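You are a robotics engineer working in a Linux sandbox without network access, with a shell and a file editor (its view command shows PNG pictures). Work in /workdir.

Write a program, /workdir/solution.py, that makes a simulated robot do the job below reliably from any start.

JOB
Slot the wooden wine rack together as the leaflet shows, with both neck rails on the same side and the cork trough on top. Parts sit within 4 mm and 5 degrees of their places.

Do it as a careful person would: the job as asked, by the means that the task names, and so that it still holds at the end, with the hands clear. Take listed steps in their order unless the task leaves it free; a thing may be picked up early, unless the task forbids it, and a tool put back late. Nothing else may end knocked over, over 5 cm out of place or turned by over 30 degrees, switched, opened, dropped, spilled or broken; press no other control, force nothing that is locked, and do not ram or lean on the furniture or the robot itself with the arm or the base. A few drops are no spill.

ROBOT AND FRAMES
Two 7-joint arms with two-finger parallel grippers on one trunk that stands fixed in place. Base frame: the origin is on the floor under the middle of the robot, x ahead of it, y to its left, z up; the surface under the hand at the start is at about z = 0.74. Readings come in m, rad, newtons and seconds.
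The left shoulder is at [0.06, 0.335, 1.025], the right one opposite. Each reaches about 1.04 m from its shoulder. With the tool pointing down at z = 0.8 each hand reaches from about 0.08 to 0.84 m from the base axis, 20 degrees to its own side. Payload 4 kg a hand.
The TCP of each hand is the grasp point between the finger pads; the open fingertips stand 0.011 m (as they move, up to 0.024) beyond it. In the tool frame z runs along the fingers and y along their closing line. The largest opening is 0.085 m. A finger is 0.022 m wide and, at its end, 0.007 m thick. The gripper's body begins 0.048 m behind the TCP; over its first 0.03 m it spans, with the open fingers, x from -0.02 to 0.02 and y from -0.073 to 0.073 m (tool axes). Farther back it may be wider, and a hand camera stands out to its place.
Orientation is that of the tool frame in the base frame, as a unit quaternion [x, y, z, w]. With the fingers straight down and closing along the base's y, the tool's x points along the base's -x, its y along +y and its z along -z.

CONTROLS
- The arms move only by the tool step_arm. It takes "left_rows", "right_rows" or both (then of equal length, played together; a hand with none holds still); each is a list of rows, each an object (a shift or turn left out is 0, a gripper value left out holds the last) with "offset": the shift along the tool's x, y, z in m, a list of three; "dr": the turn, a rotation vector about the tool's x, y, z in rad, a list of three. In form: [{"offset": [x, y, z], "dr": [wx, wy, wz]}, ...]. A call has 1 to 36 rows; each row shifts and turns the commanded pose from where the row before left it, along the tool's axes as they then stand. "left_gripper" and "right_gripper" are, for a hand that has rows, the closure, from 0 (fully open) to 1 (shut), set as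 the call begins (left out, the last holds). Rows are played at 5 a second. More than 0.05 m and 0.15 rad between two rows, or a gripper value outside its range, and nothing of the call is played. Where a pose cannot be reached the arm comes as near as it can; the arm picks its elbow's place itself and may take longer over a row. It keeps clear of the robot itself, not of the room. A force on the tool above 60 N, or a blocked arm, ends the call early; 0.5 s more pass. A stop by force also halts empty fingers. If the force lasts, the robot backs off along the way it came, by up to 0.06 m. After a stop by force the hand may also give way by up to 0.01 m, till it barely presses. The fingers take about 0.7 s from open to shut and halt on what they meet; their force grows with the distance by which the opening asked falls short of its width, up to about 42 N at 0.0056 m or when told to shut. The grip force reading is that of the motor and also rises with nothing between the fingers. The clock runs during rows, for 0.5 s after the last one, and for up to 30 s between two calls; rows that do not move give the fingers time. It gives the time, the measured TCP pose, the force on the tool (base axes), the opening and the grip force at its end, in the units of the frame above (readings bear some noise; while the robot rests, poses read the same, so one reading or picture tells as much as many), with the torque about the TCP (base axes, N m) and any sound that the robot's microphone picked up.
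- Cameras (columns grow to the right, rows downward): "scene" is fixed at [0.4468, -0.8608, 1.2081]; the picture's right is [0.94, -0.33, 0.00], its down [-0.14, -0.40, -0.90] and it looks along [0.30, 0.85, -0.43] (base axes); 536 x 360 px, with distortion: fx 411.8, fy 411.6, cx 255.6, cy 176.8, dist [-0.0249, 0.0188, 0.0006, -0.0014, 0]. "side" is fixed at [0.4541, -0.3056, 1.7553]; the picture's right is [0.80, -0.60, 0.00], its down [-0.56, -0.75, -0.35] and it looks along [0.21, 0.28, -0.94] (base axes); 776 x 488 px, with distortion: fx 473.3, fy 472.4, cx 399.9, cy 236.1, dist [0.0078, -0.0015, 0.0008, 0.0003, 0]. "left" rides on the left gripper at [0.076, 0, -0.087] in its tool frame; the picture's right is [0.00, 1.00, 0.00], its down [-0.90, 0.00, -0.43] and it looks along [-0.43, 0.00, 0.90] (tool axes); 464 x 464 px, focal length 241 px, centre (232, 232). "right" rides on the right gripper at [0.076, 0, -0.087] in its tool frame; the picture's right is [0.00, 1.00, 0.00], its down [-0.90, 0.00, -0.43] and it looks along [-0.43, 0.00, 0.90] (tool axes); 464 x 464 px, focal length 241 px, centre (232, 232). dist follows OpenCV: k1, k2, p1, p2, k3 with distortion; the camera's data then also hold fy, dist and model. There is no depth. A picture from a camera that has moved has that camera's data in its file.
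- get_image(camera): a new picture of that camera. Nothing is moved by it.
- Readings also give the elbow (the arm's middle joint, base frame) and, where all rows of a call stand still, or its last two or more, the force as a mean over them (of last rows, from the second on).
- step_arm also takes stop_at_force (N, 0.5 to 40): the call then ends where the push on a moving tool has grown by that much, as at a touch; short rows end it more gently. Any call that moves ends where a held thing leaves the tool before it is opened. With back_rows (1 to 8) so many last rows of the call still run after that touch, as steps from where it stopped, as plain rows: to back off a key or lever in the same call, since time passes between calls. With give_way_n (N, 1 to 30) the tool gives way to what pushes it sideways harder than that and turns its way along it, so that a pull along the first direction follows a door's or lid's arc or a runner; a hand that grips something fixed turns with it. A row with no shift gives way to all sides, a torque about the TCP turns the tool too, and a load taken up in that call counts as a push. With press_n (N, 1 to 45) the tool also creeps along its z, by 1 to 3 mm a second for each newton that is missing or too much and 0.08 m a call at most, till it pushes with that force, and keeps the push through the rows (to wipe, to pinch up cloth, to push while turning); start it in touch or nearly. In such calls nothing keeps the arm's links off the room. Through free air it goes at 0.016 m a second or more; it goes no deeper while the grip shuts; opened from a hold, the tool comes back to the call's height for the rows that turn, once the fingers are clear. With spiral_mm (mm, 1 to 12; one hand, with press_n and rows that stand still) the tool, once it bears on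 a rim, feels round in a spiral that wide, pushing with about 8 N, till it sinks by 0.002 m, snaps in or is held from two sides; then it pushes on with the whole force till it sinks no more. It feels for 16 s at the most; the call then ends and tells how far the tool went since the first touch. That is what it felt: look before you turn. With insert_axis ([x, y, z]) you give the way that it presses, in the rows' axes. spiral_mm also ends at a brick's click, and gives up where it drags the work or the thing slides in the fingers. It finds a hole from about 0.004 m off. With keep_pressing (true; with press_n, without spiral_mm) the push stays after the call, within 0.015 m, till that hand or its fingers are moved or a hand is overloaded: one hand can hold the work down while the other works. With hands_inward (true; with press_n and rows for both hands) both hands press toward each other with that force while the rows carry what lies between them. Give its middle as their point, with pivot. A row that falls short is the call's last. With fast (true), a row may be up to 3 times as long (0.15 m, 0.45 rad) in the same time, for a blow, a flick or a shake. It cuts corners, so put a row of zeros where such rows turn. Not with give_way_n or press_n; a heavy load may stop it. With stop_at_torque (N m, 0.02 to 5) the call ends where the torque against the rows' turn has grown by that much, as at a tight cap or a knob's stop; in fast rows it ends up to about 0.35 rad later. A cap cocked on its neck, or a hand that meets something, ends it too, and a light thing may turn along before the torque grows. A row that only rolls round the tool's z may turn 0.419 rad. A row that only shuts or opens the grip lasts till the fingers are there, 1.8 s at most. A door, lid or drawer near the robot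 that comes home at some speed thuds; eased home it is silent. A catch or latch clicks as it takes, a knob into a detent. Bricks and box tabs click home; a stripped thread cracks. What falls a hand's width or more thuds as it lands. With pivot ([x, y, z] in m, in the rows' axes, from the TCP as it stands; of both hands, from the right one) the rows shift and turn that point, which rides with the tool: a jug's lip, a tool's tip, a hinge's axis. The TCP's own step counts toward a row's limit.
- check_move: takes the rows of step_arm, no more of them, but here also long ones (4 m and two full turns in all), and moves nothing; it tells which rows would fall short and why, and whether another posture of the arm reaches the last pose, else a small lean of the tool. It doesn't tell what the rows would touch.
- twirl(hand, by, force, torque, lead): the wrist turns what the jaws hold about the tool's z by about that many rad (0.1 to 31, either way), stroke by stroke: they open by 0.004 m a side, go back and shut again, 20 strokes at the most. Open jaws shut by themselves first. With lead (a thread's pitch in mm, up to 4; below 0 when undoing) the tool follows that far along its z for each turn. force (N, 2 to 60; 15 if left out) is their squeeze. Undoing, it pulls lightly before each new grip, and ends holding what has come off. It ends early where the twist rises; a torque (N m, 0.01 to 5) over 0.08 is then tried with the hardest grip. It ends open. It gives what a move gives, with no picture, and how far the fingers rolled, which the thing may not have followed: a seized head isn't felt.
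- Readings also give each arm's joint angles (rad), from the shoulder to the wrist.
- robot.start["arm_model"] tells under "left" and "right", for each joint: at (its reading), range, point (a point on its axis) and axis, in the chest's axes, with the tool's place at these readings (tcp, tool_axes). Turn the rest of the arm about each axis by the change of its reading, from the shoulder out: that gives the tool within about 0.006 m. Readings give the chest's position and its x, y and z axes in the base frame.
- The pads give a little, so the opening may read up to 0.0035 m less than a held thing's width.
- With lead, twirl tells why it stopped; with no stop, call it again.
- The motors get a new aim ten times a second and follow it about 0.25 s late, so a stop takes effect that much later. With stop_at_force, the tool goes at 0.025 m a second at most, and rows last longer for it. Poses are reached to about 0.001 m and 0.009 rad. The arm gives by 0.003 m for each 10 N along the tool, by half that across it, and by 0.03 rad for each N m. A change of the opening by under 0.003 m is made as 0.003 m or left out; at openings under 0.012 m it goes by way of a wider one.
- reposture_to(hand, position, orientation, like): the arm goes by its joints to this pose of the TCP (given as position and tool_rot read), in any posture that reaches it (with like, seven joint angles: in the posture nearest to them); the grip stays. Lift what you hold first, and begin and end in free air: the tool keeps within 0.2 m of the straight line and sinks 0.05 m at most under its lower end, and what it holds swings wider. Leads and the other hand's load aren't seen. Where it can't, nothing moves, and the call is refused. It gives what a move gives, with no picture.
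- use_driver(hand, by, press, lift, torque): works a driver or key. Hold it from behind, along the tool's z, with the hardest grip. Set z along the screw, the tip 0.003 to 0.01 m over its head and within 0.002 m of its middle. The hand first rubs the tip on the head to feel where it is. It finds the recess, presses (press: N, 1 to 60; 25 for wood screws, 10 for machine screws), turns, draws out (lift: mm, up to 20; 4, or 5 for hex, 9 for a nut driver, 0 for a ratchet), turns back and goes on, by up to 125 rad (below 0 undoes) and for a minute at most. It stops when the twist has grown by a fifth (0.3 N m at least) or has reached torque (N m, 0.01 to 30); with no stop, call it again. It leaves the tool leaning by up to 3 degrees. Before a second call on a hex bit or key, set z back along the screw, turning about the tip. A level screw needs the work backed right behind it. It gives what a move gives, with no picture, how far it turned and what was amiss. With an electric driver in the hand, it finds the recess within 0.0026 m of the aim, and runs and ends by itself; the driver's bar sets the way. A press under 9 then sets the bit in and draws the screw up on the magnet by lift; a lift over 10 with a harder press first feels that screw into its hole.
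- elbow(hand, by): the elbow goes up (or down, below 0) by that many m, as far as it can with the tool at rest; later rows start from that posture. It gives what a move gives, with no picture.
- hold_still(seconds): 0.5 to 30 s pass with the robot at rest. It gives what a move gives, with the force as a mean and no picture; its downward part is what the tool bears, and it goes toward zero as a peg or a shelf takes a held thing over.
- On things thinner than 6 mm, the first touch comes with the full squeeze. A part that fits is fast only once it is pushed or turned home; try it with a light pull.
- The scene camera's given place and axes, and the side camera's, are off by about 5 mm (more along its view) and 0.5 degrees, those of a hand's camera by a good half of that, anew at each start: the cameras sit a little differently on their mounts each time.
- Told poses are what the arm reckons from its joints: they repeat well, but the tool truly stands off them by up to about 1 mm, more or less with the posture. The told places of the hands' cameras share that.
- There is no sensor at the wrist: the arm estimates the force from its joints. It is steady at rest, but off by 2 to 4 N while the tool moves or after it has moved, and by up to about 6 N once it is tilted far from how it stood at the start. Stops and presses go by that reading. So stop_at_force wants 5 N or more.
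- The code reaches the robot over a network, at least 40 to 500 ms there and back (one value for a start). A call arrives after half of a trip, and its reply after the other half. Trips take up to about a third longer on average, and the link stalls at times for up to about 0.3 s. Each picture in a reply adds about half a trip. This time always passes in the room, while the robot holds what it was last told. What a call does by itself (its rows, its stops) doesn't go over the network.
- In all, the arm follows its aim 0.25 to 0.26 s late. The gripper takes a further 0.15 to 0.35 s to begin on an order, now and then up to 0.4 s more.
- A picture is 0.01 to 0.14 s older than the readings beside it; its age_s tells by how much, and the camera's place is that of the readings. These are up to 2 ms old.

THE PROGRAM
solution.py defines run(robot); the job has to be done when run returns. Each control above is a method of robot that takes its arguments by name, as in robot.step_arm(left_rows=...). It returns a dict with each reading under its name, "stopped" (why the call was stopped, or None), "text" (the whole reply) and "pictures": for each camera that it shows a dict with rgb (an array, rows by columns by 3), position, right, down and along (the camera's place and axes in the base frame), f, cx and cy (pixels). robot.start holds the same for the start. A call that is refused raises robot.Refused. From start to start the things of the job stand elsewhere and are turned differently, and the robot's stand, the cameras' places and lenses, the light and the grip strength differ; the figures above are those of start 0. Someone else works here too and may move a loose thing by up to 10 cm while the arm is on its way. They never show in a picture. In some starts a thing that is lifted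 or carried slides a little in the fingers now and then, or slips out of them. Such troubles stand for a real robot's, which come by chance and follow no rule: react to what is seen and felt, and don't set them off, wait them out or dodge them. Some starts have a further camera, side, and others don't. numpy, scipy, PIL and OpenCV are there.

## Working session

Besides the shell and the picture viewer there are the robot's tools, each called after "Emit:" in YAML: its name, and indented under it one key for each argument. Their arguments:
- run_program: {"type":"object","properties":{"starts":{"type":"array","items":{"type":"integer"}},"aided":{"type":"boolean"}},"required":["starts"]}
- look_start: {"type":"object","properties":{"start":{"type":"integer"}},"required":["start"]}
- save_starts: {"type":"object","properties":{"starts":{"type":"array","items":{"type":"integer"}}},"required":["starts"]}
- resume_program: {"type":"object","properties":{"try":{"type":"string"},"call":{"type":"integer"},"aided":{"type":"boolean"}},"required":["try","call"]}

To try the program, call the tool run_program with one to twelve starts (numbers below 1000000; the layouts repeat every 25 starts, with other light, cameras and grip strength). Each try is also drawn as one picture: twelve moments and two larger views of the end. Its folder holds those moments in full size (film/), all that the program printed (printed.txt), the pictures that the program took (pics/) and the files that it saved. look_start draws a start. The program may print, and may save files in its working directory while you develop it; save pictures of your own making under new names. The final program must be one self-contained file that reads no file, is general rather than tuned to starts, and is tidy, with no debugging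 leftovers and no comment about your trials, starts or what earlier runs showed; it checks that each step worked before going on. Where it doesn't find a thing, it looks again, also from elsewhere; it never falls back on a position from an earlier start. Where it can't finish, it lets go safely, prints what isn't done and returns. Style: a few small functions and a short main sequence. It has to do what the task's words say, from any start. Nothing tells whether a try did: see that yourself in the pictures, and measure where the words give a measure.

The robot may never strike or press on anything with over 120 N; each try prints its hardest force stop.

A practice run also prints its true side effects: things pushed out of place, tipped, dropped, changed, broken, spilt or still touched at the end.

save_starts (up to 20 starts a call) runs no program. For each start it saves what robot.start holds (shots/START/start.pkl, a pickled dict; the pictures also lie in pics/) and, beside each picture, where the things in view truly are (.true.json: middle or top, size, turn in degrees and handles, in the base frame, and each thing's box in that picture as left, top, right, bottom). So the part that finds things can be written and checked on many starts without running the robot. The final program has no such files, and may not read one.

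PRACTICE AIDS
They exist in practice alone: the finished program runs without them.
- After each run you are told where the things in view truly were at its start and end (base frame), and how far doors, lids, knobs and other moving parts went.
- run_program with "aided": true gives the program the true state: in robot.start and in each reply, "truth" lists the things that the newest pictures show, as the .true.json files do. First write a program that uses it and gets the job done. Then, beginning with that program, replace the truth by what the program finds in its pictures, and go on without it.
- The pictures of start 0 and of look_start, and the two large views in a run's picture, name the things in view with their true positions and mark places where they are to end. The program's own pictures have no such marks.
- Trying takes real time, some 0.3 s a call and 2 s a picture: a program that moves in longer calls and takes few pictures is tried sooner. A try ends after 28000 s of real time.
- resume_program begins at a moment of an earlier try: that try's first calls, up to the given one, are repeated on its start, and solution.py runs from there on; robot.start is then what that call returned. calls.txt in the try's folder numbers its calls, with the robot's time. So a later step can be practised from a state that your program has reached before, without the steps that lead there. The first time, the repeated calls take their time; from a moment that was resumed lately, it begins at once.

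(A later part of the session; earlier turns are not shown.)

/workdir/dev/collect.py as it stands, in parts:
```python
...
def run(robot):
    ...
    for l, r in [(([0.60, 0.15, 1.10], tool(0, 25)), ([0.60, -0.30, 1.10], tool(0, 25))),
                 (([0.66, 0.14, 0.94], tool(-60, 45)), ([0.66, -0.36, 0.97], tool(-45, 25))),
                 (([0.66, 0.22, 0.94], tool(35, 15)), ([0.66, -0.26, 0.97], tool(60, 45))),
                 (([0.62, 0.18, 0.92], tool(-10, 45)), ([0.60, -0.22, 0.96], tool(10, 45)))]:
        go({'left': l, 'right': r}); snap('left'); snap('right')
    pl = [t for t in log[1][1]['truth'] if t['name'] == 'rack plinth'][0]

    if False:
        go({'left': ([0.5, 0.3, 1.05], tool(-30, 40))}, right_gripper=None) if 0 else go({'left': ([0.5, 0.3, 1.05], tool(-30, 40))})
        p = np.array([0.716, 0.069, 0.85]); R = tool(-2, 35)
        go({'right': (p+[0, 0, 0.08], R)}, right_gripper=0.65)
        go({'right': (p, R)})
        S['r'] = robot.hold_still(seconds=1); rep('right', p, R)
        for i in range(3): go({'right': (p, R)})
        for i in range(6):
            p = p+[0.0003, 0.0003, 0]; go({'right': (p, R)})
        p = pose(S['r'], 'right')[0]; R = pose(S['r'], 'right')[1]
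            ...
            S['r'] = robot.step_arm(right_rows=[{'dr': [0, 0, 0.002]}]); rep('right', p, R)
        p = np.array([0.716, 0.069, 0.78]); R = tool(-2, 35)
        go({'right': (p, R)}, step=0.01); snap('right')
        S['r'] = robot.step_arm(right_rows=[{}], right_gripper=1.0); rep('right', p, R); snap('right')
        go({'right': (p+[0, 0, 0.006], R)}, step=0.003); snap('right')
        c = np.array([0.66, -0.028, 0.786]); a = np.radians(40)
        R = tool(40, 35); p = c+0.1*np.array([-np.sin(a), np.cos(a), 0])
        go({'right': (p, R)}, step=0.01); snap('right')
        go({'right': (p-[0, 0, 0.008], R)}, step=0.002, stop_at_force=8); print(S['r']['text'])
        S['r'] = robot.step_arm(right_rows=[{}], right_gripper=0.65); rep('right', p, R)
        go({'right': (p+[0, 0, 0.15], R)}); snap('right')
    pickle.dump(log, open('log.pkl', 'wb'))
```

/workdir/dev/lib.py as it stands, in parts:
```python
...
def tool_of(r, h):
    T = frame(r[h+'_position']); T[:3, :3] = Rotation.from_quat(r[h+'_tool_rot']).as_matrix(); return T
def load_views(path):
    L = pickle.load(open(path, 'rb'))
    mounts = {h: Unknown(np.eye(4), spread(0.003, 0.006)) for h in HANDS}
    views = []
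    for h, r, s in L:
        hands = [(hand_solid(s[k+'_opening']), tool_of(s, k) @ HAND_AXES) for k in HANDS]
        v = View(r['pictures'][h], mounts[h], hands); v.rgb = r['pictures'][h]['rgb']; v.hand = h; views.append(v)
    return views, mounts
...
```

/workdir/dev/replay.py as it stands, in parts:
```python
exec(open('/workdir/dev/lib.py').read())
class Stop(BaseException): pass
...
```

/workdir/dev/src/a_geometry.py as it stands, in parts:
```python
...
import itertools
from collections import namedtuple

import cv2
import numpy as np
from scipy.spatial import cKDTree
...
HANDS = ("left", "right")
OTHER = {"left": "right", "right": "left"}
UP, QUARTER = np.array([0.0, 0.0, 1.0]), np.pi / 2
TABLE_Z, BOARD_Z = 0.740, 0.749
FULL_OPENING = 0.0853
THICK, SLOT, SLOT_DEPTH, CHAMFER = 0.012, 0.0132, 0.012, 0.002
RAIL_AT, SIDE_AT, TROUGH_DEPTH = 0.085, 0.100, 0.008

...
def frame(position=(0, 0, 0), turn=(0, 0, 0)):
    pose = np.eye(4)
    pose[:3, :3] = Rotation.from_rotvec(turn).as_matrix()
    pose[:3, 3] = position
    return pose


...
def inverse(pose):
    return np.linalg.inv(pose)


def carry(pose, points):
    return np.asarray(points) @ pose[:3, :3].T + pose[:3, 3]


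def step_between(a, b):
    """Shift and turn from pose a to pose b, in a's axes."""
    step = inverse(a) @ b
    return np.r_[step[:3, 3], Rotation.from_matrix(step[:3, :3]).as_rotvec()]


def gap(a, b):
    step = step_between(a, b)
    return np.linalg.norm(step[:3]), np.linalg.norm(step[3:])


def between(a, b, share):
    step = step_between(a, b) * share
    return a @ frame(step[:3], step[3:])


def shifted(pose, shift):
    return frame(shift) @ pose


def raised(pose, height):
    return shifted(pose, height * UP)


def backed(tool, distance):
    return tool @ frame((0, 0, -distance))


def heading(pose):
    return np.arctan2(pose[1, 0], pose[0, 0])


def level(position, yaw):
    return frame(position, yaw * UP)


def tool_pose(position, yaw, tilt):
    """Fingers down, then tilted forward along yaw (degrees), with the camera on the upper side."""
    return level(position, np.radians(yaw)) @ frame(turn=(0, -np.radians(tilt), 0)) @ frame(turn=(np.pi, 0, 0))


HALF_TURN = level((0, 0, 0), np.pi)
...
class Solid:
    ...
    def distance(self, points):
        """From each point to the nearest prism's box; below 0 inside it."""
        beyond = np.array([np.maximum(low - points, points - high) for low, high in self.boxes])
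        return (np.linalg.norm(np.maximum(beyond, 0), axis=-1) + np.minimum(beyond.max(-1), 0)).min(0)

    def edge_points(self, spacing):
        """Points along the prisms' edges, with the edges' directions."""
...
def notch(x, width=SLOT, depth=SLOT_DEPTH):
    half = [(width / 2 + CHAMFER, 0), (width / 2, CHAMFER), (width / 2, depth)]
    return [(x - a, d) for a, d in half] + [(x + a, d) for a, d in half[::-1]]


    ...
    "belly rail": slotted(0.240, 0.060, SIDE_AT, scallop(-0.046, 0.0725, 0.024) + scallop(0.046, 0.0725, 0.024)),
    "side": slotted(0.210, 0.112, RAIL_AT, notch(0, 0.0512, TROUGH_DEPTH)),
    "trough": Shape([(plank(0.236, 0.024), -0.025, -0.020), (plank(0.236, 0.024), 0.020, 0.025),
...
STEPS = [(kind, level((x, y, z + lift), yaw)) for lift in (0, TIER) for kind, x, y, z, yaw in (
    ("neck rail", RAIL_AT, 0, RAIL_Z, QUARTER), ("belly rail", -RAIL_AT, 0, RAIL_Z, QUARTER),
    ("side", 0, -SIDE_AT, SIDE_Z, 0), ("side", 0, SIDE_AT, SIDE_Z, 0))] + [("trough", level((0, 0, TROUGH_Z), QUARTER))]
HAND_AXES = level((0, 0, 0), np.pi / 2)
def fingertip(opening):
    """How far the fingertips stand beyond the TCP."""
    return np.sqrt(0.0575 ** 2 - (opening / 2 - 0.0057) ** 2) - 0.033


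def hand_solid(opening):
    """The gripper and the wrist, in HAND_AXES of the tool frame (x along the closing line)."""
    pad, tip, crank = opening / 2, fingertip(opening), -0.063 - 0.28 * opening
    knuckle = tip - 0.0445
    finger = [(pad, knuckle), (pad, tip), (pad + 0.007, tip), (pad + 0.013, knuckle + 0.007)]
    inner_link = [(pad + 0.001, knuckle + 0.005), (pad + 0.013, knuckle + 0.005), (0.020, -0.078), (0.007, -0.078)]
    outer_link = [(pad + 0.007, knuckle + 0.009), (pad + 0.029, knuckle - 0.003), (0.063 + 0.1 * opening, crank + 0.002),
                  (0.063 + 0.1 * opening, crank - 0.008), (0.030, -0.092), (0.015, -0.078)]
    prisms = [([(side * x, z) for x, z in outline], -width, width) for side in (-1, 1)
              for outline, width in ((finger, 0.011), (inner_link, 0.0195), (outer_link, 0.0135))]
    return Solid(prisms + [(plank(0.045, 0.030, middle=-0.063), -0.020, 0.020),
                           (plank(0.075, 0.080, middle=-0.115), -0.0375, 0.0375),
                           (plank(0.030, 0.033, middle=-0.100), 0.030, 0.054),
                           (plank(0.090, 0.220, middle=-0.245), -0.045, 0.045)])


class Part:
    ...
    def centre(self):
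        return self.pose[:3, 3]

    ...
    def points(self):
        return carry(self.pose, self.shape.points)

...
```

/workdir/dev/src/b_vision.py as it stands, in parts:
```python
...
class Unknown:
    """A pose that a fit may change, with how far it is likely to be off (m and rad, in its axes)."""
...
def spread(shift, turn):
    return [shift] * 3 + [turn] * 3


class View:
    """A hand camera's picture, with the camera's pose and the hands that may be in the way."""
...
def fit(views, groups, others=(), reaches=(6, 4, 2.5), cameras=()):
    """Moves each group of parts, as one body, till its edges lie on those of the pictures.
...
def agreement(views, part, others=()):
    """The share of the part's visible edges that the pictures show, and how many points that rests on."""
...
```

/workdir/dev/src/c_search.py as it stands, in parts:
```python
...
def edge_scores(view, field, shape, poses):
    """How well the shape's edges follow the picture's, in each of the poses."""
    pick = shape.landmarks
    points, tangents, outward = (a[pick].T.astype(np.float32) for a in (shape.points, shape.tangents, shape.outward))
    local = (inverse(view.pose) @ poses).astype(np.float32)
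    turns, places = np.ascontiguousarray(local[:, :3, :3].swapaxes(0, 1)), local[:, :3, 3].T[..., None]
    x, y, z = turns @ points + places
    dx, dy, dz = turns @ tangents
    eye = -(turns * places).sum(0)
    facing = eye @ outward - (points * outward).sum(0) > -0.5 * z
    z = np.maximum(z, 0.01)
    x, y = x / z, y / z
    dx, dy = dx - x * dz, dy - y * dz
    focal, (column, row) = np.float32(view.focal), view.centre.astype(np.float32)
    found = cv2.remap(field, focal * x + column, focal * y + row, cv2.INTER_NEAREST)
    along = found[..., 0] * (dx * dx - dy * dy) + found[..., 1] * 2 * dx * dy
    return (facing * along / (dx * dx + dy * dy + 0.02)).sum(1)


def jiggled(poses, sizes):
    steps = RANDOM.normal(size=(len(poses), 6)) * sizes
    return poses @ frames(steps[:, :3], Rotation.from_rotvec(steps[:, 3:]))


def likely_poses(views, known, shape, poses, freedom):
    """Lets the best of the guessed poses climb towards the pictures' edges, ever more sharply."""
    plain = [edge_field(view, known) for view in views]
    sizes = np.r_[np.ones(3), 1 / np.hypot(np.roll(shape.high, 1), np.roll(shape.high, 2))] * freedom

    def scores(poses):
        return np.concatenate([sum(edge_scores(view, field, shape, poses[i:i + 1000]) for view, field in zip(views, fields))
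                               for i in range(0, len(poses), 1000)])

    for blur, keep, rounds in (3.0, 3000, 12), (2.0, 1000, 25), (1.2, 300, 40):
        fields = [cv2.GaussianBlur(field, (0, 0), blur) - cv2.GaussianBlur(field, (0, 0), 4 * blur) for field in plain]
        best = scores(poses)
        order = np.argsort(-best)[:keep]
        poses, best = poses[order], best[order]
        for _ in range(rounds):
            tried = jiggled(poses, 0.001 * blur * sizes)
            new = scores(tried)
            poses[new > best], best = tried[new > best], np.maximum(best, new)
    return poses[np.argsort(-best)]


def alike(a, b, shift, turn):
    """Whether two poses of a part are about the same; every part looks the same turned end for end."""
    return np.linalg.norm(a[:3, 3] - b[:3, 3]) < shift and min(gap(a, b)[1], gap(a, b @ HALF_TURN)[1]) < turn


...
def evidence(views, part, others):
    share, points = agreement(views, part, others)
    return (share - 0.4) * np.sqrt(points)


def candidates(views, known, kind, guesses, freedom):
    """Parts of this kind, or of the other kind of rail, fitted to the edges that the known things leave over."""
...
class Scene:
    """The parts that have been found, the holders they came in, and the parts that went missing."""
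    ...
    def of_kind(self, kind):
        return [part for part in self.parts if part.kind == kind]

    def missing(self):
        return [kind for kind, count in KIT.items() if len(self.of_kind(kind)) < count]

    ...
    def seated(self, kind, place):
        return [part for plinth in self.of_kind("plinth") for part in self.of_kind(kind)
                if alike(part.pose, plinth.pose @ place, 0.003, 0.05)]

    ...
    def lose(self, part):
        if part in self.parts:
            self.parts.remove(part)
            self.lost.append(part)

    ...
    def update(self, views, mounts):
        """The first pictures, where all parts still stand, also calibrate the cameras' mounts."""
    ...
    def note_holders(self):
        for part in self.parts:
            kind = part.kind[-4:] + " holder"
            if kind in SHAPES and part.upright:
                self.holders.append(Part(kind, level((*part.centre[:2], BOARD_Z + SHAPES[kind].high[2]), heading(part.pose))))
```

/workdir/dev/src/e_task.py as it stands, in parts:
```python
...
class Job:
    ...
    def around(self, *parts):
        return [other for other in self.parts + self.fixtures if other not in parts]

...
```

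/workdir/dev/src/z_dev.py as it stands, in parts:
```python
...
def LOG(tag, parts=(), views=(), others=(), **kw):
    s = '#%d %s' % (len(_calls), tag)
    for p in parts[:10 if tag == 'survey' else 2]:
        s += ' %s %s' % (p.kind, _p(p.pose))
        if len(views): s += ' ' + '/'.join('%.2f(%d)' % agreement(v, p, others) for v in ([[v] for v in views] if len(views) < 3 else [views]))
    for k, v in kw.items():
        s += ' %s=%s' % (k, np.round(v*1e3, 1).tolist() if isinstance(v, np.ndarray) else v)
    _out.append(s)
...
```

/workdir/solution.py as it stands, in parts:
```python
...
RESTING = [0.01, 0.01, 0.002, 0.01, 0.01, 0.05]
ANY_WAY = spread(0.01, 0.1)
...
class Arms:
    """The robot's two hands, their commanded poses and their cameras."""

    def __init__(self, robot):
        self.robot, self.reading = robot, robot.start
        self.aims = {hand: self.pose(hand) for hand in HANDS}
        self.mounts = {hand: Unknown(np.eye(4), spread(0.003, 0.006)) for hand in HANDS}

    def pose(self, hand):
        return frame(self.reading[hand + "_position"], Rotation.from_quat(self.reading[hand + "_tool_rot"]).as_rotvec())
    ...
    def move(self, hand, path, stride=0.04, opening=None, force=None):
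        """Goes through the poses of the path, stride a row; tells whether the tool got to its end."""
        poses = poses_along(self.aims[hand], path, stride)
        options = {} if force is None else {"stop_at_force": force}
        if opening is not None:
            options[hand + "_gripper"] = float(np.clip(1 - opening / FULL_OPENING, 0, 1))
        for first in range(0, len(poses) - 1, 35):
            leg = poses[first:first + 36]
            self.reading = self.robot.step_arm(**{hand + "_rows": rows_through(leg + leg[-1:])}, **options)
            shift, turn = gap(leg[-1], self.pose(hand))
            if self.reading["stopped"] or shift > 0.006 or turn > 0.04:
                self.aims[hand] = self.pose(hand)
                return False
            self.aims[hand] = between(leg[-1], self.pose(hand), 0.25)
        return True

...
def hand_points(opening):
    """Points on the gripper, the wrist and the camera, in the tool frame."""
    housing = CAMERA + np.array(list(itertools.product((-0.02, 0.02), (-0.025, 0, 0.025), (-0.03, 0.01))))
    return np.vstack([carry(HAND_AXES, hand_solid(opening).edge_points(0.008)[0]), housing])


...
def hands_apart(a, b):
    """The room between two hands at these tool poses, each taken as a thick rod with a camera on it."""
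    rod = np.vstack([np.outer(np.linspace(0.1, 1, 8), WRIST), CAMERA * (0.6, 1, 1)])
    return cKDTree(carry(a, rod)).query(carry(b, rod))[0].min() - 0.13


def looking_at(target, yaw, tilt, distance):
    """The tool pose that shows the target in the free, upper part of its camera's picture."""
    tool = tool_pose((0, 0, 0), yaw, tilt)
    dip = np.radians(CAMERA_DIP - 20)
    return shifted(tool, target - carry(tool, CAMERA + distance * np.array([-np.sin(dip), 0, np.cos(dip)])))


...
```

```bash
cd /workdir; python3 - <<'EOF'
p='/workdir/dev/src/c_search.py'; s=open(p).read()
s=s.replace('''    """How well the shape's edges follow the picture's, in each of the poses."""''','''    """How well the shape's lengthwise edges, and its other ones, follow the picture's in each of the poses."""''')
s=s.replace("return (facing * along / (dx * dx + dy * dy + 0.02)).sum(1)","return (facing * along / (dx * dx + dy * dy + 0.02)).reshape(len(poses), 2, -1).sum(2)")
s=s.replace('''        return np.concatenate([sum(edge_scores(view, field, shape, poses[i:i + 1000]) for view, field in zip(views, fields))
                               for i in range(0, len(poses), 1000)])
''','''        both = np.vstack([sum(edge_scores(view, field, shape, poses[i:i + 1000]) for view, field in zip(views, fields))
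                          for i in range(0, len(poses), 1000)])
        return both.min(1) + 0.1 * both.sum(1)
''')
open(p,'w').write(s)
EOF
cat > dev/src/d_arms.py <<'EOF'


# ------------------------------------------------------------------ the arms

SHOULDERS = {"left": np.array([0.06, 0.335, 1.025]), "right": np.array([0.06, -0.335, 1.025])}
WRIST, CAMERA = np.array([0, 0, -0.31]), np.array([0.076, 0, -0.087])
UPPER_ARM, FOREARM = 0.421, 0.314
REST = {"left": tool_pose((0.58, 0.30, 1.12), 0, 20), "right": tool_pose((0.58, -0.42, 1.12), 0, 20)}
EASY_JOINTS = [0, 0.3, 0, 1.5, 0, 1.1, 0]


def elbow_up(hand, tool):
    """Where the elbow is at its highest for this tool pose, and the normal of the arm's plane."""
    wrist = carry(tool, WRIST) - SHOULDERS[hand]
    reach, across = np.linalg.norm(wrist), np.cross(UP, wrist) / np.linalg.norm(wrist[:2])
    along = (UPPER_ARM ** 2 - FOREARM ** 2 + reach ** 2) / (2 * reach)
    height = np.sqrt(max(UPPER_ARM ** 2 - along ** 2, 0))
    return SHOULDERS[hand] + (along * wrist + height * np.cross(wrist, across)) / reach, across


def ease(hand, tool):
    """Below 0 where the arm is stretched or folded up, or its wrist nearly straight, overbent or wound up."""
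    elbow, across = elbow_up(hand, tool)
    wrist = carry(tool, WRIST)
    reach, forearm = np.linalg.norm(wrist - SHOULDERS[hand]), (wrist - elbow) / np.linalg.norm(wrist - elbow)
    inward = np.cross(across, forearm)
    bend, roll = tool[:3, 2] @ inward, np.arctan2(tool[:3, 1] @ forearm, -tool[:3, 0] @ forearm)
    return min(UPPER_ARM + FOREARM - 0.01 - reach, reach - 0.31, elbow[0] - SHOULDERS[hand][0],
               0.1 * (bend - 0.15), 0.1 * (tool[:3, 2] @ forearm + 0.3), 0.1 * (abs(roll) - 0.7))


def poses_along(start, path, stride):
    poses = [start]
    for goal in path:
        origin = poses[-1]
        shift, turn = gap(origin, goal)
        count = max(1, int(np.ceil(max(shift, 0.3 * turn) / stride - 1e-6)))
        poses += [between(origin, goal, (i + 1) / count) for i in range(count)]
    return poses


def rows_through(poses):
    steps = [step_between(a, b) for a, b in zip(poses, poses[1:])]
    return [{"offset": step[:3].tolist(), "dr": step[3:].tolist()} for step in steps]


def closure(opening):
    return float(np.clip(1 - opening / FULL_OPENING, 0, 1))


class Arms:
    """The robot's two hands, their commanded poses and their cameras."""

    def __init__(self, robot):
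        self.robot, self.reading = robot, robot.start
        self.aims = {hand: self.pose(hand) for hand in HANDS}
        self.mounts = {hand: Unknown(np.eye(4), spread(0.003, 0.006)) for hand in HANDS}

    def pose(self, hand):
        return frame(self.reading[hand + "_position"], Rotation.from_quat(self.reading[hand + "_tool_rot"]).as_rotvec())

    def opening(self, hand):
        return self.reading[hand + "_opening"]

    def move(self, hand, path, stride=0.04, opening=None, force=None):
        """Goes through the poses of the path, stride a row; tells whether the tool got to its end."""
        poses = poses_along(self.aims[hand], path, stride)
        options = {} if force is None else {"stop_at_force": force}
        if opening is not None:
            options[hand + "_gripper"] = closure(opening)
        for first in range(0, len(poses) - 1, 35):
            leg = poses[first:first + 36]
            self.reading = self.robot.step_arm(**{hand + "_rows": rows_through(leg + leg[-1:])}, **options)
            shift, turn = gap(leg[-1], self.pose(hand))
            if self.reading["stopped"] or shift > 0.006 or turn > 0.04:
                self.aims[hand] = self.pose(hand)
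                return False
            self.aims[hand] = between(leg[-1], self.pose(hand), 0.25)
        return True

    def grip(self, hand, opening):
        self.reading = self.robot.step_arm(**{hand + "_rows": [{}], hand + "_gripper": closure(opening)})

    def tuck_elbow(self, hand):
        """Turning the tool swings the elbow out towards the room; this brings it back up."""
        highest = elbow_up(hand, self.pose(hand))[0]
        if abs(self.reading[hand + "_elbow"][1]) > max(abs(highest[1]) + 0.06, 0.38):
            self.reading = self.robot.elbow(hand=hand, by=float(highest[2] - self.reading[hand + "_elbow"][2]))
            self.aims[hand] = self.pose(hand)

    def unwind(self, hand):
        """Goes to the rest pose by the joints, which leaves them all far from their ends."""
        self.reading = self.robot.reposture_to(hand=hand, position=REST[hand][:3, 3].tolist(), like=EASY_JOINTS,
                                               orientation=Rotation.from_matrix(REST[hand][:3, :3]).as_quat().tolist())
        self.aims[hand] = self.pose(hand)

    def look(self, hand):
        picture = self.robot.get_image(camera=hand)["pictures"][hand]
        hands = [(hand_solid(self.opening(h)), self.pose(h) @ HAND_AXES) for h in HANDS]
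        return View(picture, self.mounts[hand], hands)


# ------------------------------------------------------------------ keeping clear

def hand_points(opening):
    """Points on the gripper, the wrist and the camera, in the tool frame."""
    housing = CAMERA + np.array(list(itertools.product((-0.02, 0.02), (-0.025, 0, 0.025), (-0.03, 0.01))))
    return np.vstack([carry(HAND_AXES, hand_solid(opening).edge_points(0.008)[0]), housing])


def swept(points, poses):
    return np.vstack([carry(pose, points) for pose in poses])


def clearance(points, parts, floor=BOARD_Z):
    """How near the points come to the parts or to the surface under them."""
    return min([points[:, 2].min() - floor] + [part.shape.distance(carry(inverse(part.pose), points)).min() for part in parts])


def hands_apart(a, b):
    """The room between two hands at these tool poses, each taken as a thick rod with a camera on it."""
    rod = np.vstack([np.outer(np.linspace(0.1, 1, 8), WRIST), CAMERA * (0.6, 1, 1)])
    return cKDTree(carry(a, rod)).query(carry(b, rod))[0].min() - 0.13


def looking_at(target, yaw, tilt, distance):
    """The tool pose that shows the target in the free, upper part of its camera's picture."""
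    tool = tool_pose((0, 0, 0), yaw, tilt)
    return shifted(tool, target - carry(tool, CAMERA + (0, 0, distance)))
EOF
cat > /tmp/e1.py <<'EOF'
exec(open('/workdir/dev/lib.py').read().replace("[a-y]_","[a-d]_"))
def terms(hand,tool):
    elbow, across = elbow_up(hand, tool); wrist = carry(tool, WRIST); f=(wrist-elbow)/np.linalg.norm(wrist-elbow)
    return np.linalg.norm(wrist-SHOULDERS[hand]), tool[:3,2]@np.cross(across,f), tool[:3,2]@f, np.arctan2(tool[:3, 1] @ f, -tool[:3, 0] @ f), *elbow, ease(hand,tool)*100
for h,st in (('left',[((0.60,0.15,1.10),0,25),((0.70,0.08,0.95),-30,38),((0.66,0.22,0.95),35,15),((0.60,0.24,0.98),-10,32),((0.58,0.3,1.12),0,20),((0.58,0.3,0.8),90,20),((0.58,0.3,0.8),180,0)]),('right',[((0.60,-0.30,1.10),0,25),((0.66,-0.36,0.98),-45,25),((0.66,-0.26,0.98),60,45),((0.62,-0.22,0.98),10,33)])):
    for s in st: print(h,s,np.array(terms(h,tool_pose(*s))))
EOF
python3 /tmp/e1.py
```

```text
left ((0.6, 0.15, 1.1), 0, 25) [0.57 0.85 0.5  2.65 0.19 0.28 1.42 6.97]
left ((0.7, 0.08, 0.95), -30, 38) [ 0.53  0.31  0.94 -2.63  0.29  0.26  1.37  1.64]
left ((0.66, 0.22, 0.95), 35, 15) [0.6  0.86 0.47 2.14 0.31 0.26 1.35 7.07]
left ((0.6, 0.24, 0.98), -10, 32) [ 0.44  0.38  0.92 -3.14  0.19  0.31  1.43  2.31]
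left ((0.58, 0.3, 1.12), 0, 20) [0.57 0.91 0.41 3.05 0.16 0.33 1.43 7.06]
left ((0.58, 0.3, 0.8), 90, 20) [0.54 0.74 0.58 1.04 0.36 0.25 1.31 3.36]
left ((0.58, 0.3, 0.8), 180, 0) [ 0.53  0.72  0.69 -0.07  0.35  0.32  1.33 -6.33]
right ((0.6, -0.3, 1.1), 0, 25) [ 0.54  0.82  0.57 -3.04  0.16 -0.33  1.43  6.73]
right ((0.66, -0.36, 0.98), -45, 25) [ 0.56  0.74  0.59 -2.01  0.28 -0.31  1.38  5.86]
right ((0.66, -0.26, 0.98), 60, 45) [ 0.53  0.48  0.56  1.31  0.29 -0.39  1.37  3.31]
right ((0.62, -0.22, 0.98), 10, 33) [ 0.46  0.38  0.93 -3.05  0.2  -0.3   1.42  2.25]
```

```bash
cd /workdir; cat > dev/src/e_plan.py <<'EOF'


# ------------------------------------------------------------------ planning

Grasp = namedtuple("Grasp", "pose width opening cost")
Move = namedtuple("Move", "hand part grasp goal")
GRIP_DEPTH = {"plinth": -0.004, "neck rail": 0.017, "belly rail": 0.017, "side": 0.022, "trough": -0.003}


def face_grasps(part):
    """Grasps, in the part's frame, that take it by its faces from above, over its middle."""
    width = 2 * part.shape.high[1] if part.kind == "trough" else THICK
    bars = (-SIDE_AT, SIDE_AT) if part.kind == "plinth" else (0,)
    return [Grasp(tool_pose((0, y, part.shape.high[2] - GRIP_DEPTH[part.kind] + less), yaw, tilt),
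                  width, width + 0.012, abs(tilt - 30) * 0.0003 + 1.5 * less)
            for y, yaw, tilt, less in itertools.product(bars, (0, 180), range(5, 51, 5), (0, 0.004, 0.008, 0.012))]


def corner_pinches(part):
    """Grasps that take a lying rail or side by a top corner: one finger on its end, one in a notch."""
    end, _, top = part.shape.high
    wall, depth = (TROUGH_NOTCH / 2, TROUGH_DEPTH) if part.kind == "side" else (SIDE_AT + SLOT / 2, SLOT_DEPTH)
    pinches = []
    for way, face, tilt, under in itertools.product((-1, 1), (-1, 1), (0, 30, 45, 60, 75, 90), (0.009, 0.0045, 0.001)):
        rise = min((THICK / 2 + under) * np.tan(np.radians(tilt)), FINGER * np.sin(np.radians(tilt)))
        corner = tool_pose((way * (end + wall) / 2, -face * under, top - depth + 0.0015 + rise), -90 * face, tilt)
        pinches.append(Grasp(corner @ frame((-FINGER / 2, 0, -fingertip(end - wall))), end - wall, end - wall + 0.0055,
                             0.05 + abs(tilt - 45) * 0.0002 - 3 * under))
    return pinches


def room(scene, hand, tools, opening, part=None, floor=BOARD_Z):
    """How freely the hand and its forearm stand at these poses. They are to stay over the work:
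    the leaflet stands right behind it, and to its left there may be a wall or a door."""
    points = swept(hand_points(opening), tools)
    forearm = np.linspace(carry(tools[0], WRIST), elbow_up(hand, tools[0])[0], 8)
    limits = np.max([holder.centre[:2] for holder in scene.holders], axis=0) + (0.17, 0.20)
    return min(clearance(points, scene.around(part), floor), clearance(forearm, scene.around(part)) - 0.06,
               *(limits - points[:, :2].max(0)))


def plan(scene, part, goals, grasps):
    """The hand, the grasp and the goal, either way round, that are easiest; None if there are none."""
    floor = min(BOARD_Z, part.points[:, 2].min())
    goals, options = goals + [goal @ HALF_TURN for goal in goals], []

    def comfort(hand, tool):
        return min(ease(hand, tool), ease(hand, raised(tool, 0.05)), 0.04)

    def access(hand, grasp, pose):
        return min(room(scene, hand, [backed(pose @ grasp.pose, back) for back in (0, 0.02, 0.05)], grasp.opening, part, floor), 0.004)

    for hand, grasp in itertools.product(HANDS, grasps):
        tool, points = part.pose @ grasp.pose, hand_points(grasp.opening)
        if comfort(hand, tool) > 0 and clearance(carry(tool, points[points[:, 2] < -0.04]), [part], floor) > 0.001:
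            space = access(hand, grasp, part.pose)
            for goal in goals:
                score = min(comfort(hand, tool), comfort(hand, goal @ grasp.pose))
                if space > 0.001 and score > 0 and gap(part.pose, goal)[1] < 2.4:
                    options.append((score + 4 * space - grasp.cost, Move(hand, part, grasp, goal)))
    moves = (move for _, move in sorted(options, key=lambda option: -option[0]))
    return next((move for move in moves if access(move.hand, move.grasp, move.goal) > 0.001), None)


def free_spots(scene, part):
    """Places beside the holders where the part can be stood up, with room for the fingers."""
    others = [other for other in scene.parts if other is not part]
    spots = [holder.pose @ frame((0, y, part.shape.high[2] - holder.shape.high[2]))
             for holder in scene.holders if holder.kind[:4] == part.kind[-4:] for y in (-0.024, 0.024)]
    return [spot for spot in spots if clearance(carry(spot, part.shape.points), others, 0) > 0.021]


def lookout(scene, hand, goal, busy):
    """A pose from which the hand sees a face of the part at its goal, clear of the other hand's poses."""
    normal = goal[:2, 1] * np.sign(goal[:2, 1] @ (goal[:2, 3] - SHOULDERS[hand][:2]))
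    facing = np.degrees(np.arctan2(normal[1], normal[0]))
    options = itertools.product(range(-80, 81, 10), (44, 38, 32, 26), (0.28, 0.32, 0.36, 0.42, 0.5))
    for turn, tilt, distance in sorted(options, key=lambda o: -np.cos(np.radians(o[0])) * o[1] / o[2]):
        tool = looking_at(goal[:3, 3] + 0.015 * UP, facing + turn, tilt, distance)
        if (ease(hand, tool) > 0.005 and all(hands_apart(tool, other) > 0.04 for other in busy)
                and room(scene, hand, [tool], FULL_OPENING) > 0.03):
            return tool
    return REST[hand]
EOF
rm dev/src/e_task.py; cat > dev/src/f_task.py <<'EOF'


# ------------------------------------------------------------------ the job

RACK_YAW = np.radians(60)
IN_HAND = [0.005, 0.001, 0.005, 0.01, 0.1, 0.01]
VIEWPOINTS = {
    "left": [((0.60, 0.15, 1.10), 0, 25), ((0.69, 0.08, 0.96), -30, 38), ((0.65, 0.22, 0.96), 35, 18), ((0.60, 0.24, 0.98), -10, 32)],
    "right": [((0.60, -0.30, 1.10), 0, 25), ((0.66, -0.36, 0.98), -45, 25), ((0.66, -0.26, 0.98), 60, 45), ((0.62, -0.22, 0.98), 10, 33)],
}


class Setback(Exception):
    """A step that didn't work out."""


class Job:
    def __init__(self, robot):
        self.arms, self.scene = Arms(robot), Scene()
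        self.move, self.held = None, None

    # -------- moving and looking

    def travel(self, hand, goal, opening=None, load=None):
        """Up, across and down to the goal, high enough for the hand and its load to clear everything."""
        arms = self.arms
        start, points = arms.aims[hand], hand_points(max(opening or 0, arms.opening(hand)))
        if load:
            points = np.vstack([points, carry(self.held, load.shape.points[::3])])
        for height in min(start[2, 3], goal[2, 3]) + np.arange(0, 0.5, 0.015):
            over = [raised(pose, max(0, height - pose[2, 3])) for pose in (start, goal)]
            across = poses_along(over[0], over[1:], 0.02)
            if clearance(swept(points, across) - 0.012 * UP, self.scene.around(load)) > 0.008:
                break
        count = int(gap(*over)[1] / 0.65) + 1
        legs = [[between(*over, (i + 1) / count)] for i in range(count)]
        legs[-1] += [goal] * bool(gap(over[1], goal)[0] > 0.001)
        legs[0] = over[:1] * bool(gap(over[0], start)[0] > 0.001) + legs[0]
        for leg in legs:
            if not arms.move(hand, leg, 0.03 if load else 0.04):
                raise Setback(f"the {hand} hand didn't get there ({arms.reading['stopped'] or 'out of reach'})")
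            arms.tuck_elbow(hand)
        if opening and abs(arms.opening(hand) - opening) > 0.003:
            arms.grip(hand, opening)

    def survey(self):
        """Looks over the table with both hands, from other places each time, till the parts are found."""
        scene = self.scene
        for _ in range(3):
            views, clear = [], max([0] + [part.points[:, 2].max() for part in scene.parts]) + 0.09
            for hand in HANDS:
                for position, yaw, tilt in VIEWPOINTS[hand]:
                    position = np.maximum(position + RANDOM.uniform(-0.015, 0.015, 3), (-1, -1, clear))
                    self.travel(hand, tool_pose(position, yaw + RANDOM.uniform(-6, 6), tilt), FULL_OPENING)
                    views.append(self.arms.look(hand))
                self.travel(hand, REST[hand])
            scene.update(views, list(self.arms.mounts.values()))
            LOG("survey", scene.parts, views, scene.around(), missing=scene.missing())
            if set(scene.missing()) <= {"trough"}:
                break
        if not scene.of_kind("plinth") or len(scene.parts) < 6:
            raise Setback("the parts aren't found")
        if not scene.holders:
            scene.note_holders()

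    def confirm(self, views, part, freedom):
        """Fits the part to new pictures, and tells whether they show it about where it was thought to be."""
        start, others, results = part.pose, self.scene.around(part), []
        for reaches in (3, 2.5), (10, 7, 4, 2.5):
            part.pose = start
            fit(views, [([part], freedom)], others, reaches)
            results.append((agreement(views, part, others)[0], part.pose))
            LOG("confirm", [part], views, others)
            if results[-1][0] > 0.8:
                break
        share, part.pose = max(results, key=lambda result: result[0])
        return share > 0.6

    def measure(self):
        """Fits the held part and the rack to both cameras' pictures, for the part may have slid."""
        arms, scene, (hand, part, grasp, _) = self.arms, self.scene, self.move
        if not self.holding():
            raise Setback(f"the {part.kind} slipped out")
        views, rack, others = [arms.look(hand), arms.look(OTHER[hand])], scene.rack(part), scene.around(part)
        part.pose = arms.pose(hand) @ self.held
        fit(views, [([part], IN_HAND), (rack, RESTING)], others, (10, 6, 4, 2.5), [views[1].wobble])
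        if agreement(views, part, others)[0] < 0.65:
            guesses = jiggled(np.tile(arms.pose(hand) @ self.held, (50000, 1, 1)), spread(0.012, 0.25))
            found = [part] + candidates(views, others, part.kind, guesses, ANY_WAY)
            part.pose = max(found, key=lambda other: evidence(views, Part(part.kind, other.pose), others)).pose
        LOG("measure", [part] + rack, views, others, held=step_between(self.held, inverse(arms.pose(hand)) @ part.pose))
        if agreement(views, part, others)[0] < 0.55:
            raise Setback(f"the {part.kind} isn't seen in the hand")
        self.held = inverse(arms.pose(hand)) @ part.pose

    # -------- handling

    def holding(self):
        return abs(self.arms.opening(self.move.hand) - self.move.grasp.width) < 0.0045

    def pick(self, move):
        """Takes hold of the part, with the other hand placed to watch its goal."""
        arms, (hand, part, grasp, goal), other = self.arms, move, OTHER[move.hand]
        above = backed(part.pose @ grasp.pose, 0.07)
        if min(hands_apart(arms.aims[other], pose) for pose in poses_along(arms.aims[hand], [above], 0.04)) < 0.02:
            self.travel(other, REST[other])
        self.travel(hand, above, grasp.opening)
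        busy = poses_along(above, [raised(goal @ grasp.pose, 0.06), goal @ grasp.pose], 0.04)
        self.travel(other, REST[other] if part.kind == "plinth" else lookout(self.scene, other, goal, busy), FULL_OPENING)
        self.move, self.held = move, inverse(arms.pose(hand)) @ part.pose
        if not self.confirm([arms.look(hand)], part, spread(0.003, 0.01)):
            raise Setback(f"the {part.kind} isn't where it was")
        arms.move(hand, [backed(part.pose @ grasp.pose, 0.04)], 0.02)
        arms.move(hand, [part.pose @ grasp.pose], 0.005, force=10)
        self.held = inverse(arms.pose(hand)) @ part.pose
        if gap(arms.pose(hand), part.pose @ grasp.pose)[0] > 0.004:
            raise Setback(f"the fingers met something over the {part.kind}")
        arms.grip(hand, 0)
        if not self.holding():
            raise Setback(f"the {part.kind} isn't in the fingers")

    def bring(self, goal, heights, stride, force=None):
        """Moves the held part through these heights over its goal."""
        self.arms.move(self.move.hand, [raised(goal, height) @ inverse(self.held) for height in heights], stride, force=force)

    def release(self):
        arms, (hand, part, grasp, _) = self.arms, self.move
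        part.pose, self.move = arms.pose(hand) @ self.held, None
        arms.grip(hand, grasp.opening)
        arms.move(hand, [backed(arms.aims[hand], 0.07)], 0.02)

    def set_plinth(self):
        """Slides the plinth to the middle between the holders, and turns it so that both arms reach its notches."""
        arms, plinth = self.arms, self.scene.plinth
        if np.cos(heading(plinth.pose) - RACK_YAW) < 0:
            plinth.pose = plinth.pose @ HALF_TURN
        nearest = [min((holder for holder in self.scene.holders if holder.kind == kind),
                       key=lambda holder: gap(holder.pose, plinth.pose)[0]) for kind in ("rail holder", "side holder")]
        target = level((*(nearest[0].centre + nearest[1].centre)[:2] / 2 - (0.004, 0), plinth.centre[2]), RACK_YAW)
        if len(self.scene.rack()) > 1 or alike(plinth.pose, target, 0.008, 0.08):
            return
        move = plan(self.scene, plinth, [target], face_grasps(plinth))
        if not move:
            raise Setback("the plinth is out of reach")
        self.pick(move)
        slide = [plinth.pose, shifted(plinth.pose, target[:3, 3] - plinth.centre), move.goal]
        arms.move(move.hand, [raised(pose @ inverse(self.held), 0.004) for pose in poses_along(slide[0], slide, 0.03)[1:]], 0.012)
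        self.bring(move.goal, [0], 0.002)
        self.release()
        arms.move(move.hand, [raised(arms.aims[move.hand], 0.05)])
        plinth.pose = target
        if not self.confirm([arms.look(move.hand)], plinth, RESTING):
            self.scene.lose(plinth)
            raise Setback("the plinth isn't where it was put")

    def stand_up(self, move):
        """Takes a fallen part and stands it on a free spot, from where it can be picked up by its faces."""
        self.pick(move)
        self.travel(move.hand, raised(move.goal, 0.04) @ inverse(self.held), load=move.part)
        self.measure()
        self.bring(move.goal, [0.04, 0.02], 0.01)
        self.measure()
        self.bring(move.goal, [0.02, -0.002], 0.003, force=8)
        self.release()
        if not self.confirm([self.arms.look(hand) for hand in HANDS], move.part, ANY_WAY):
            self.scene.lose(move.part)
            raise Setback(f"the {move.part.kind} didn't stay standing")

    def insert(self, move):
        """Takes the part to the rack, lowers it into its notches and checks that it sits there."""
        arms, scene, (hand, part, _, goal) = self.arms, self.scene, move
        plinth, engaged = scene.plinth, TROUGH_DEPTH if part.kind == "trough" else 2 * SLOT_DEPTH
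        place = inverse(plinth.pose) @ goal
        self.pick(move)
        self.travel(hand, raised(goal, engaged + 0.022) @ inverse(self.held), load=part)
        self.measure()
        for _ in range(4):
            self.bring(plinth.pose @ place, [engaged + 0.018, engaged + 0.004], 0.005)
            self.measure()
            LOG("above", off=step_between(plinth.pose @ place, part.pose))
            self.bring(plinth.pose @ place, [engaged + 0.001, -0.0005], 0.002, force=12)
            self.measure()
            LOG("down", off=step_between(plinth.pose @ place, part.pose))
            if alike(plinth.pose @ place, part.pose, 0.0025, 0.04):
                break
            arms.move(hand, [raised(arms.aims[hand], engaged + 0.015)], 0.01)
        else:
            raise Setback(f"the {part.kind} doesn't go in")
        rack = scene.rack(part)
        self.release()
        views = [arms.look(hand), arms.look(OTHER[hand])]
        fit(views, [([part], spread(0.003, 0.03)), (rack, RESTING)], scene.around(), (4, 3, 2.5), [views[1].wobble])
        LOG("seated", [part] + rack, views, scene.around(), off=step_between(plinth.pose @ place, part.pose))
        if part not in scene.rack() or agreement(views, part, scene.around())[0] < 0.55:
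            raise Setback(f"the {part.kind} doesn't sit in its place")

    def add(self, kind, place):
        """Puts a part of this kind in its place: a fallen one first, else the nearest that the fingers can get at."""
        scene = self.scene
        spares = [part for part in scene.of_kind(kind) if part not in scene.rack()]
        for part in sorted(spares, key=lambda part: (part.upright, gap(part.pose, scene.plinth.pose)[0])):
            move = plan(scene, part, [scene.plinth.pose @ place], face_grasps(part))
            detour = not move and plan(scene, part, free_spots(scene, part), face_grasps(part) + corner_pinches(part))
            if detour:
                self.stand_up(detour)
                move = plan(scene, part, [scene.plinth.pose @ place], face_grasps(part))
            if move:
                return self.insert(move)
        raise Setback(f"no {kind} is in sight and in reach")

    def let_go(self):
        """Sets down whatever is held, and takes both hands away."""
        arms = self.arms
        if self.move:
            hand, part, grasp, _ = self.move
            if self.holding():
                spots = [spot @ turn for spot in free_spots(self.scene, part) or [self.origin] for turn in (np.eye(4), HALF_TURN)]
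                spot = max(spots, key=lambda spot: ease(hand, spot @ inverse(self.held)))
                with suppress(Setback):
                    self.travel(hand, raised(spot, 0.03) @ inverse(self.held), load=part)
                lowest = carry(arms.pose(hand) @ self.held, part.shape.points)[:, 2].min()
                arms.move(hand, [raised(arms.aims[hand], TABLE_Z - lowest)], 0.004, force=8)
            self.release()
            self.scene.lose(part)
        for hand in HANDS:
            with suppress(Setback):
                self.travel(hand, REST[hand])
            arms.unwind(hand)


def run(robot):
    job = Job(robot)
    for _ in range(10):
        try:
            job.let_go()
            job.survey()
            job.set_plinth()
            for kind, place in STEPS:
                if not job.scene.seated(kind, place):
                    job.add(kind, place)
            break
        except (Setback, robot.Refused) as setback:
            print("Setback:", setback)
    with suppress(robot.Refused):
        job.let_go()
    left = [kind for kind, place in STEPS if not job.scene.seated(kind, place)]
    print("Not in place: " + ", ".join(left) if left else "The rack is together.")
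EOF
python3 - <<'EOF'
p='/workdir/dev/src/a_geometry.py'; s=open(p).read()
s=s.replace("from collections import namedtuple\n","from collections import namedtuple\nfrom contextlib import suppress\nfrom functools import lru_cache\n")
s=s.replace("FULL_OPENING = 0.0853\n","FULL_OPENING, FINGER = 0.0853, 0.022\n")
s=s.replace("RAIL_AT, SIDE_AT, TROUGH_DEPTH = 0.085, 0.100, 0.008","RAIL_AT, SIDE_AT, TROUGH_NOTCH, TROUGH_DEPTH = 0.085, 0.100, 0.0512, 0.008")
s=s.replace("notch(0, 0.0512, TROUGH_DEPTH)","notch(0, TROUGH_NOTCH, TROUGH_DEPTH)").replace("((finger, 0.011),","((finger, FINGER / 2),")
open(p,'w').write(s)
p='/workdir/dev/src/d_arms.py'; s=open(p).read()
s=s.replace("def hand_points(opening):","@lru_cache\ndef hand_points(opening):")
open(p,'w').write(s)
EOF
```

```text
(no output)
```

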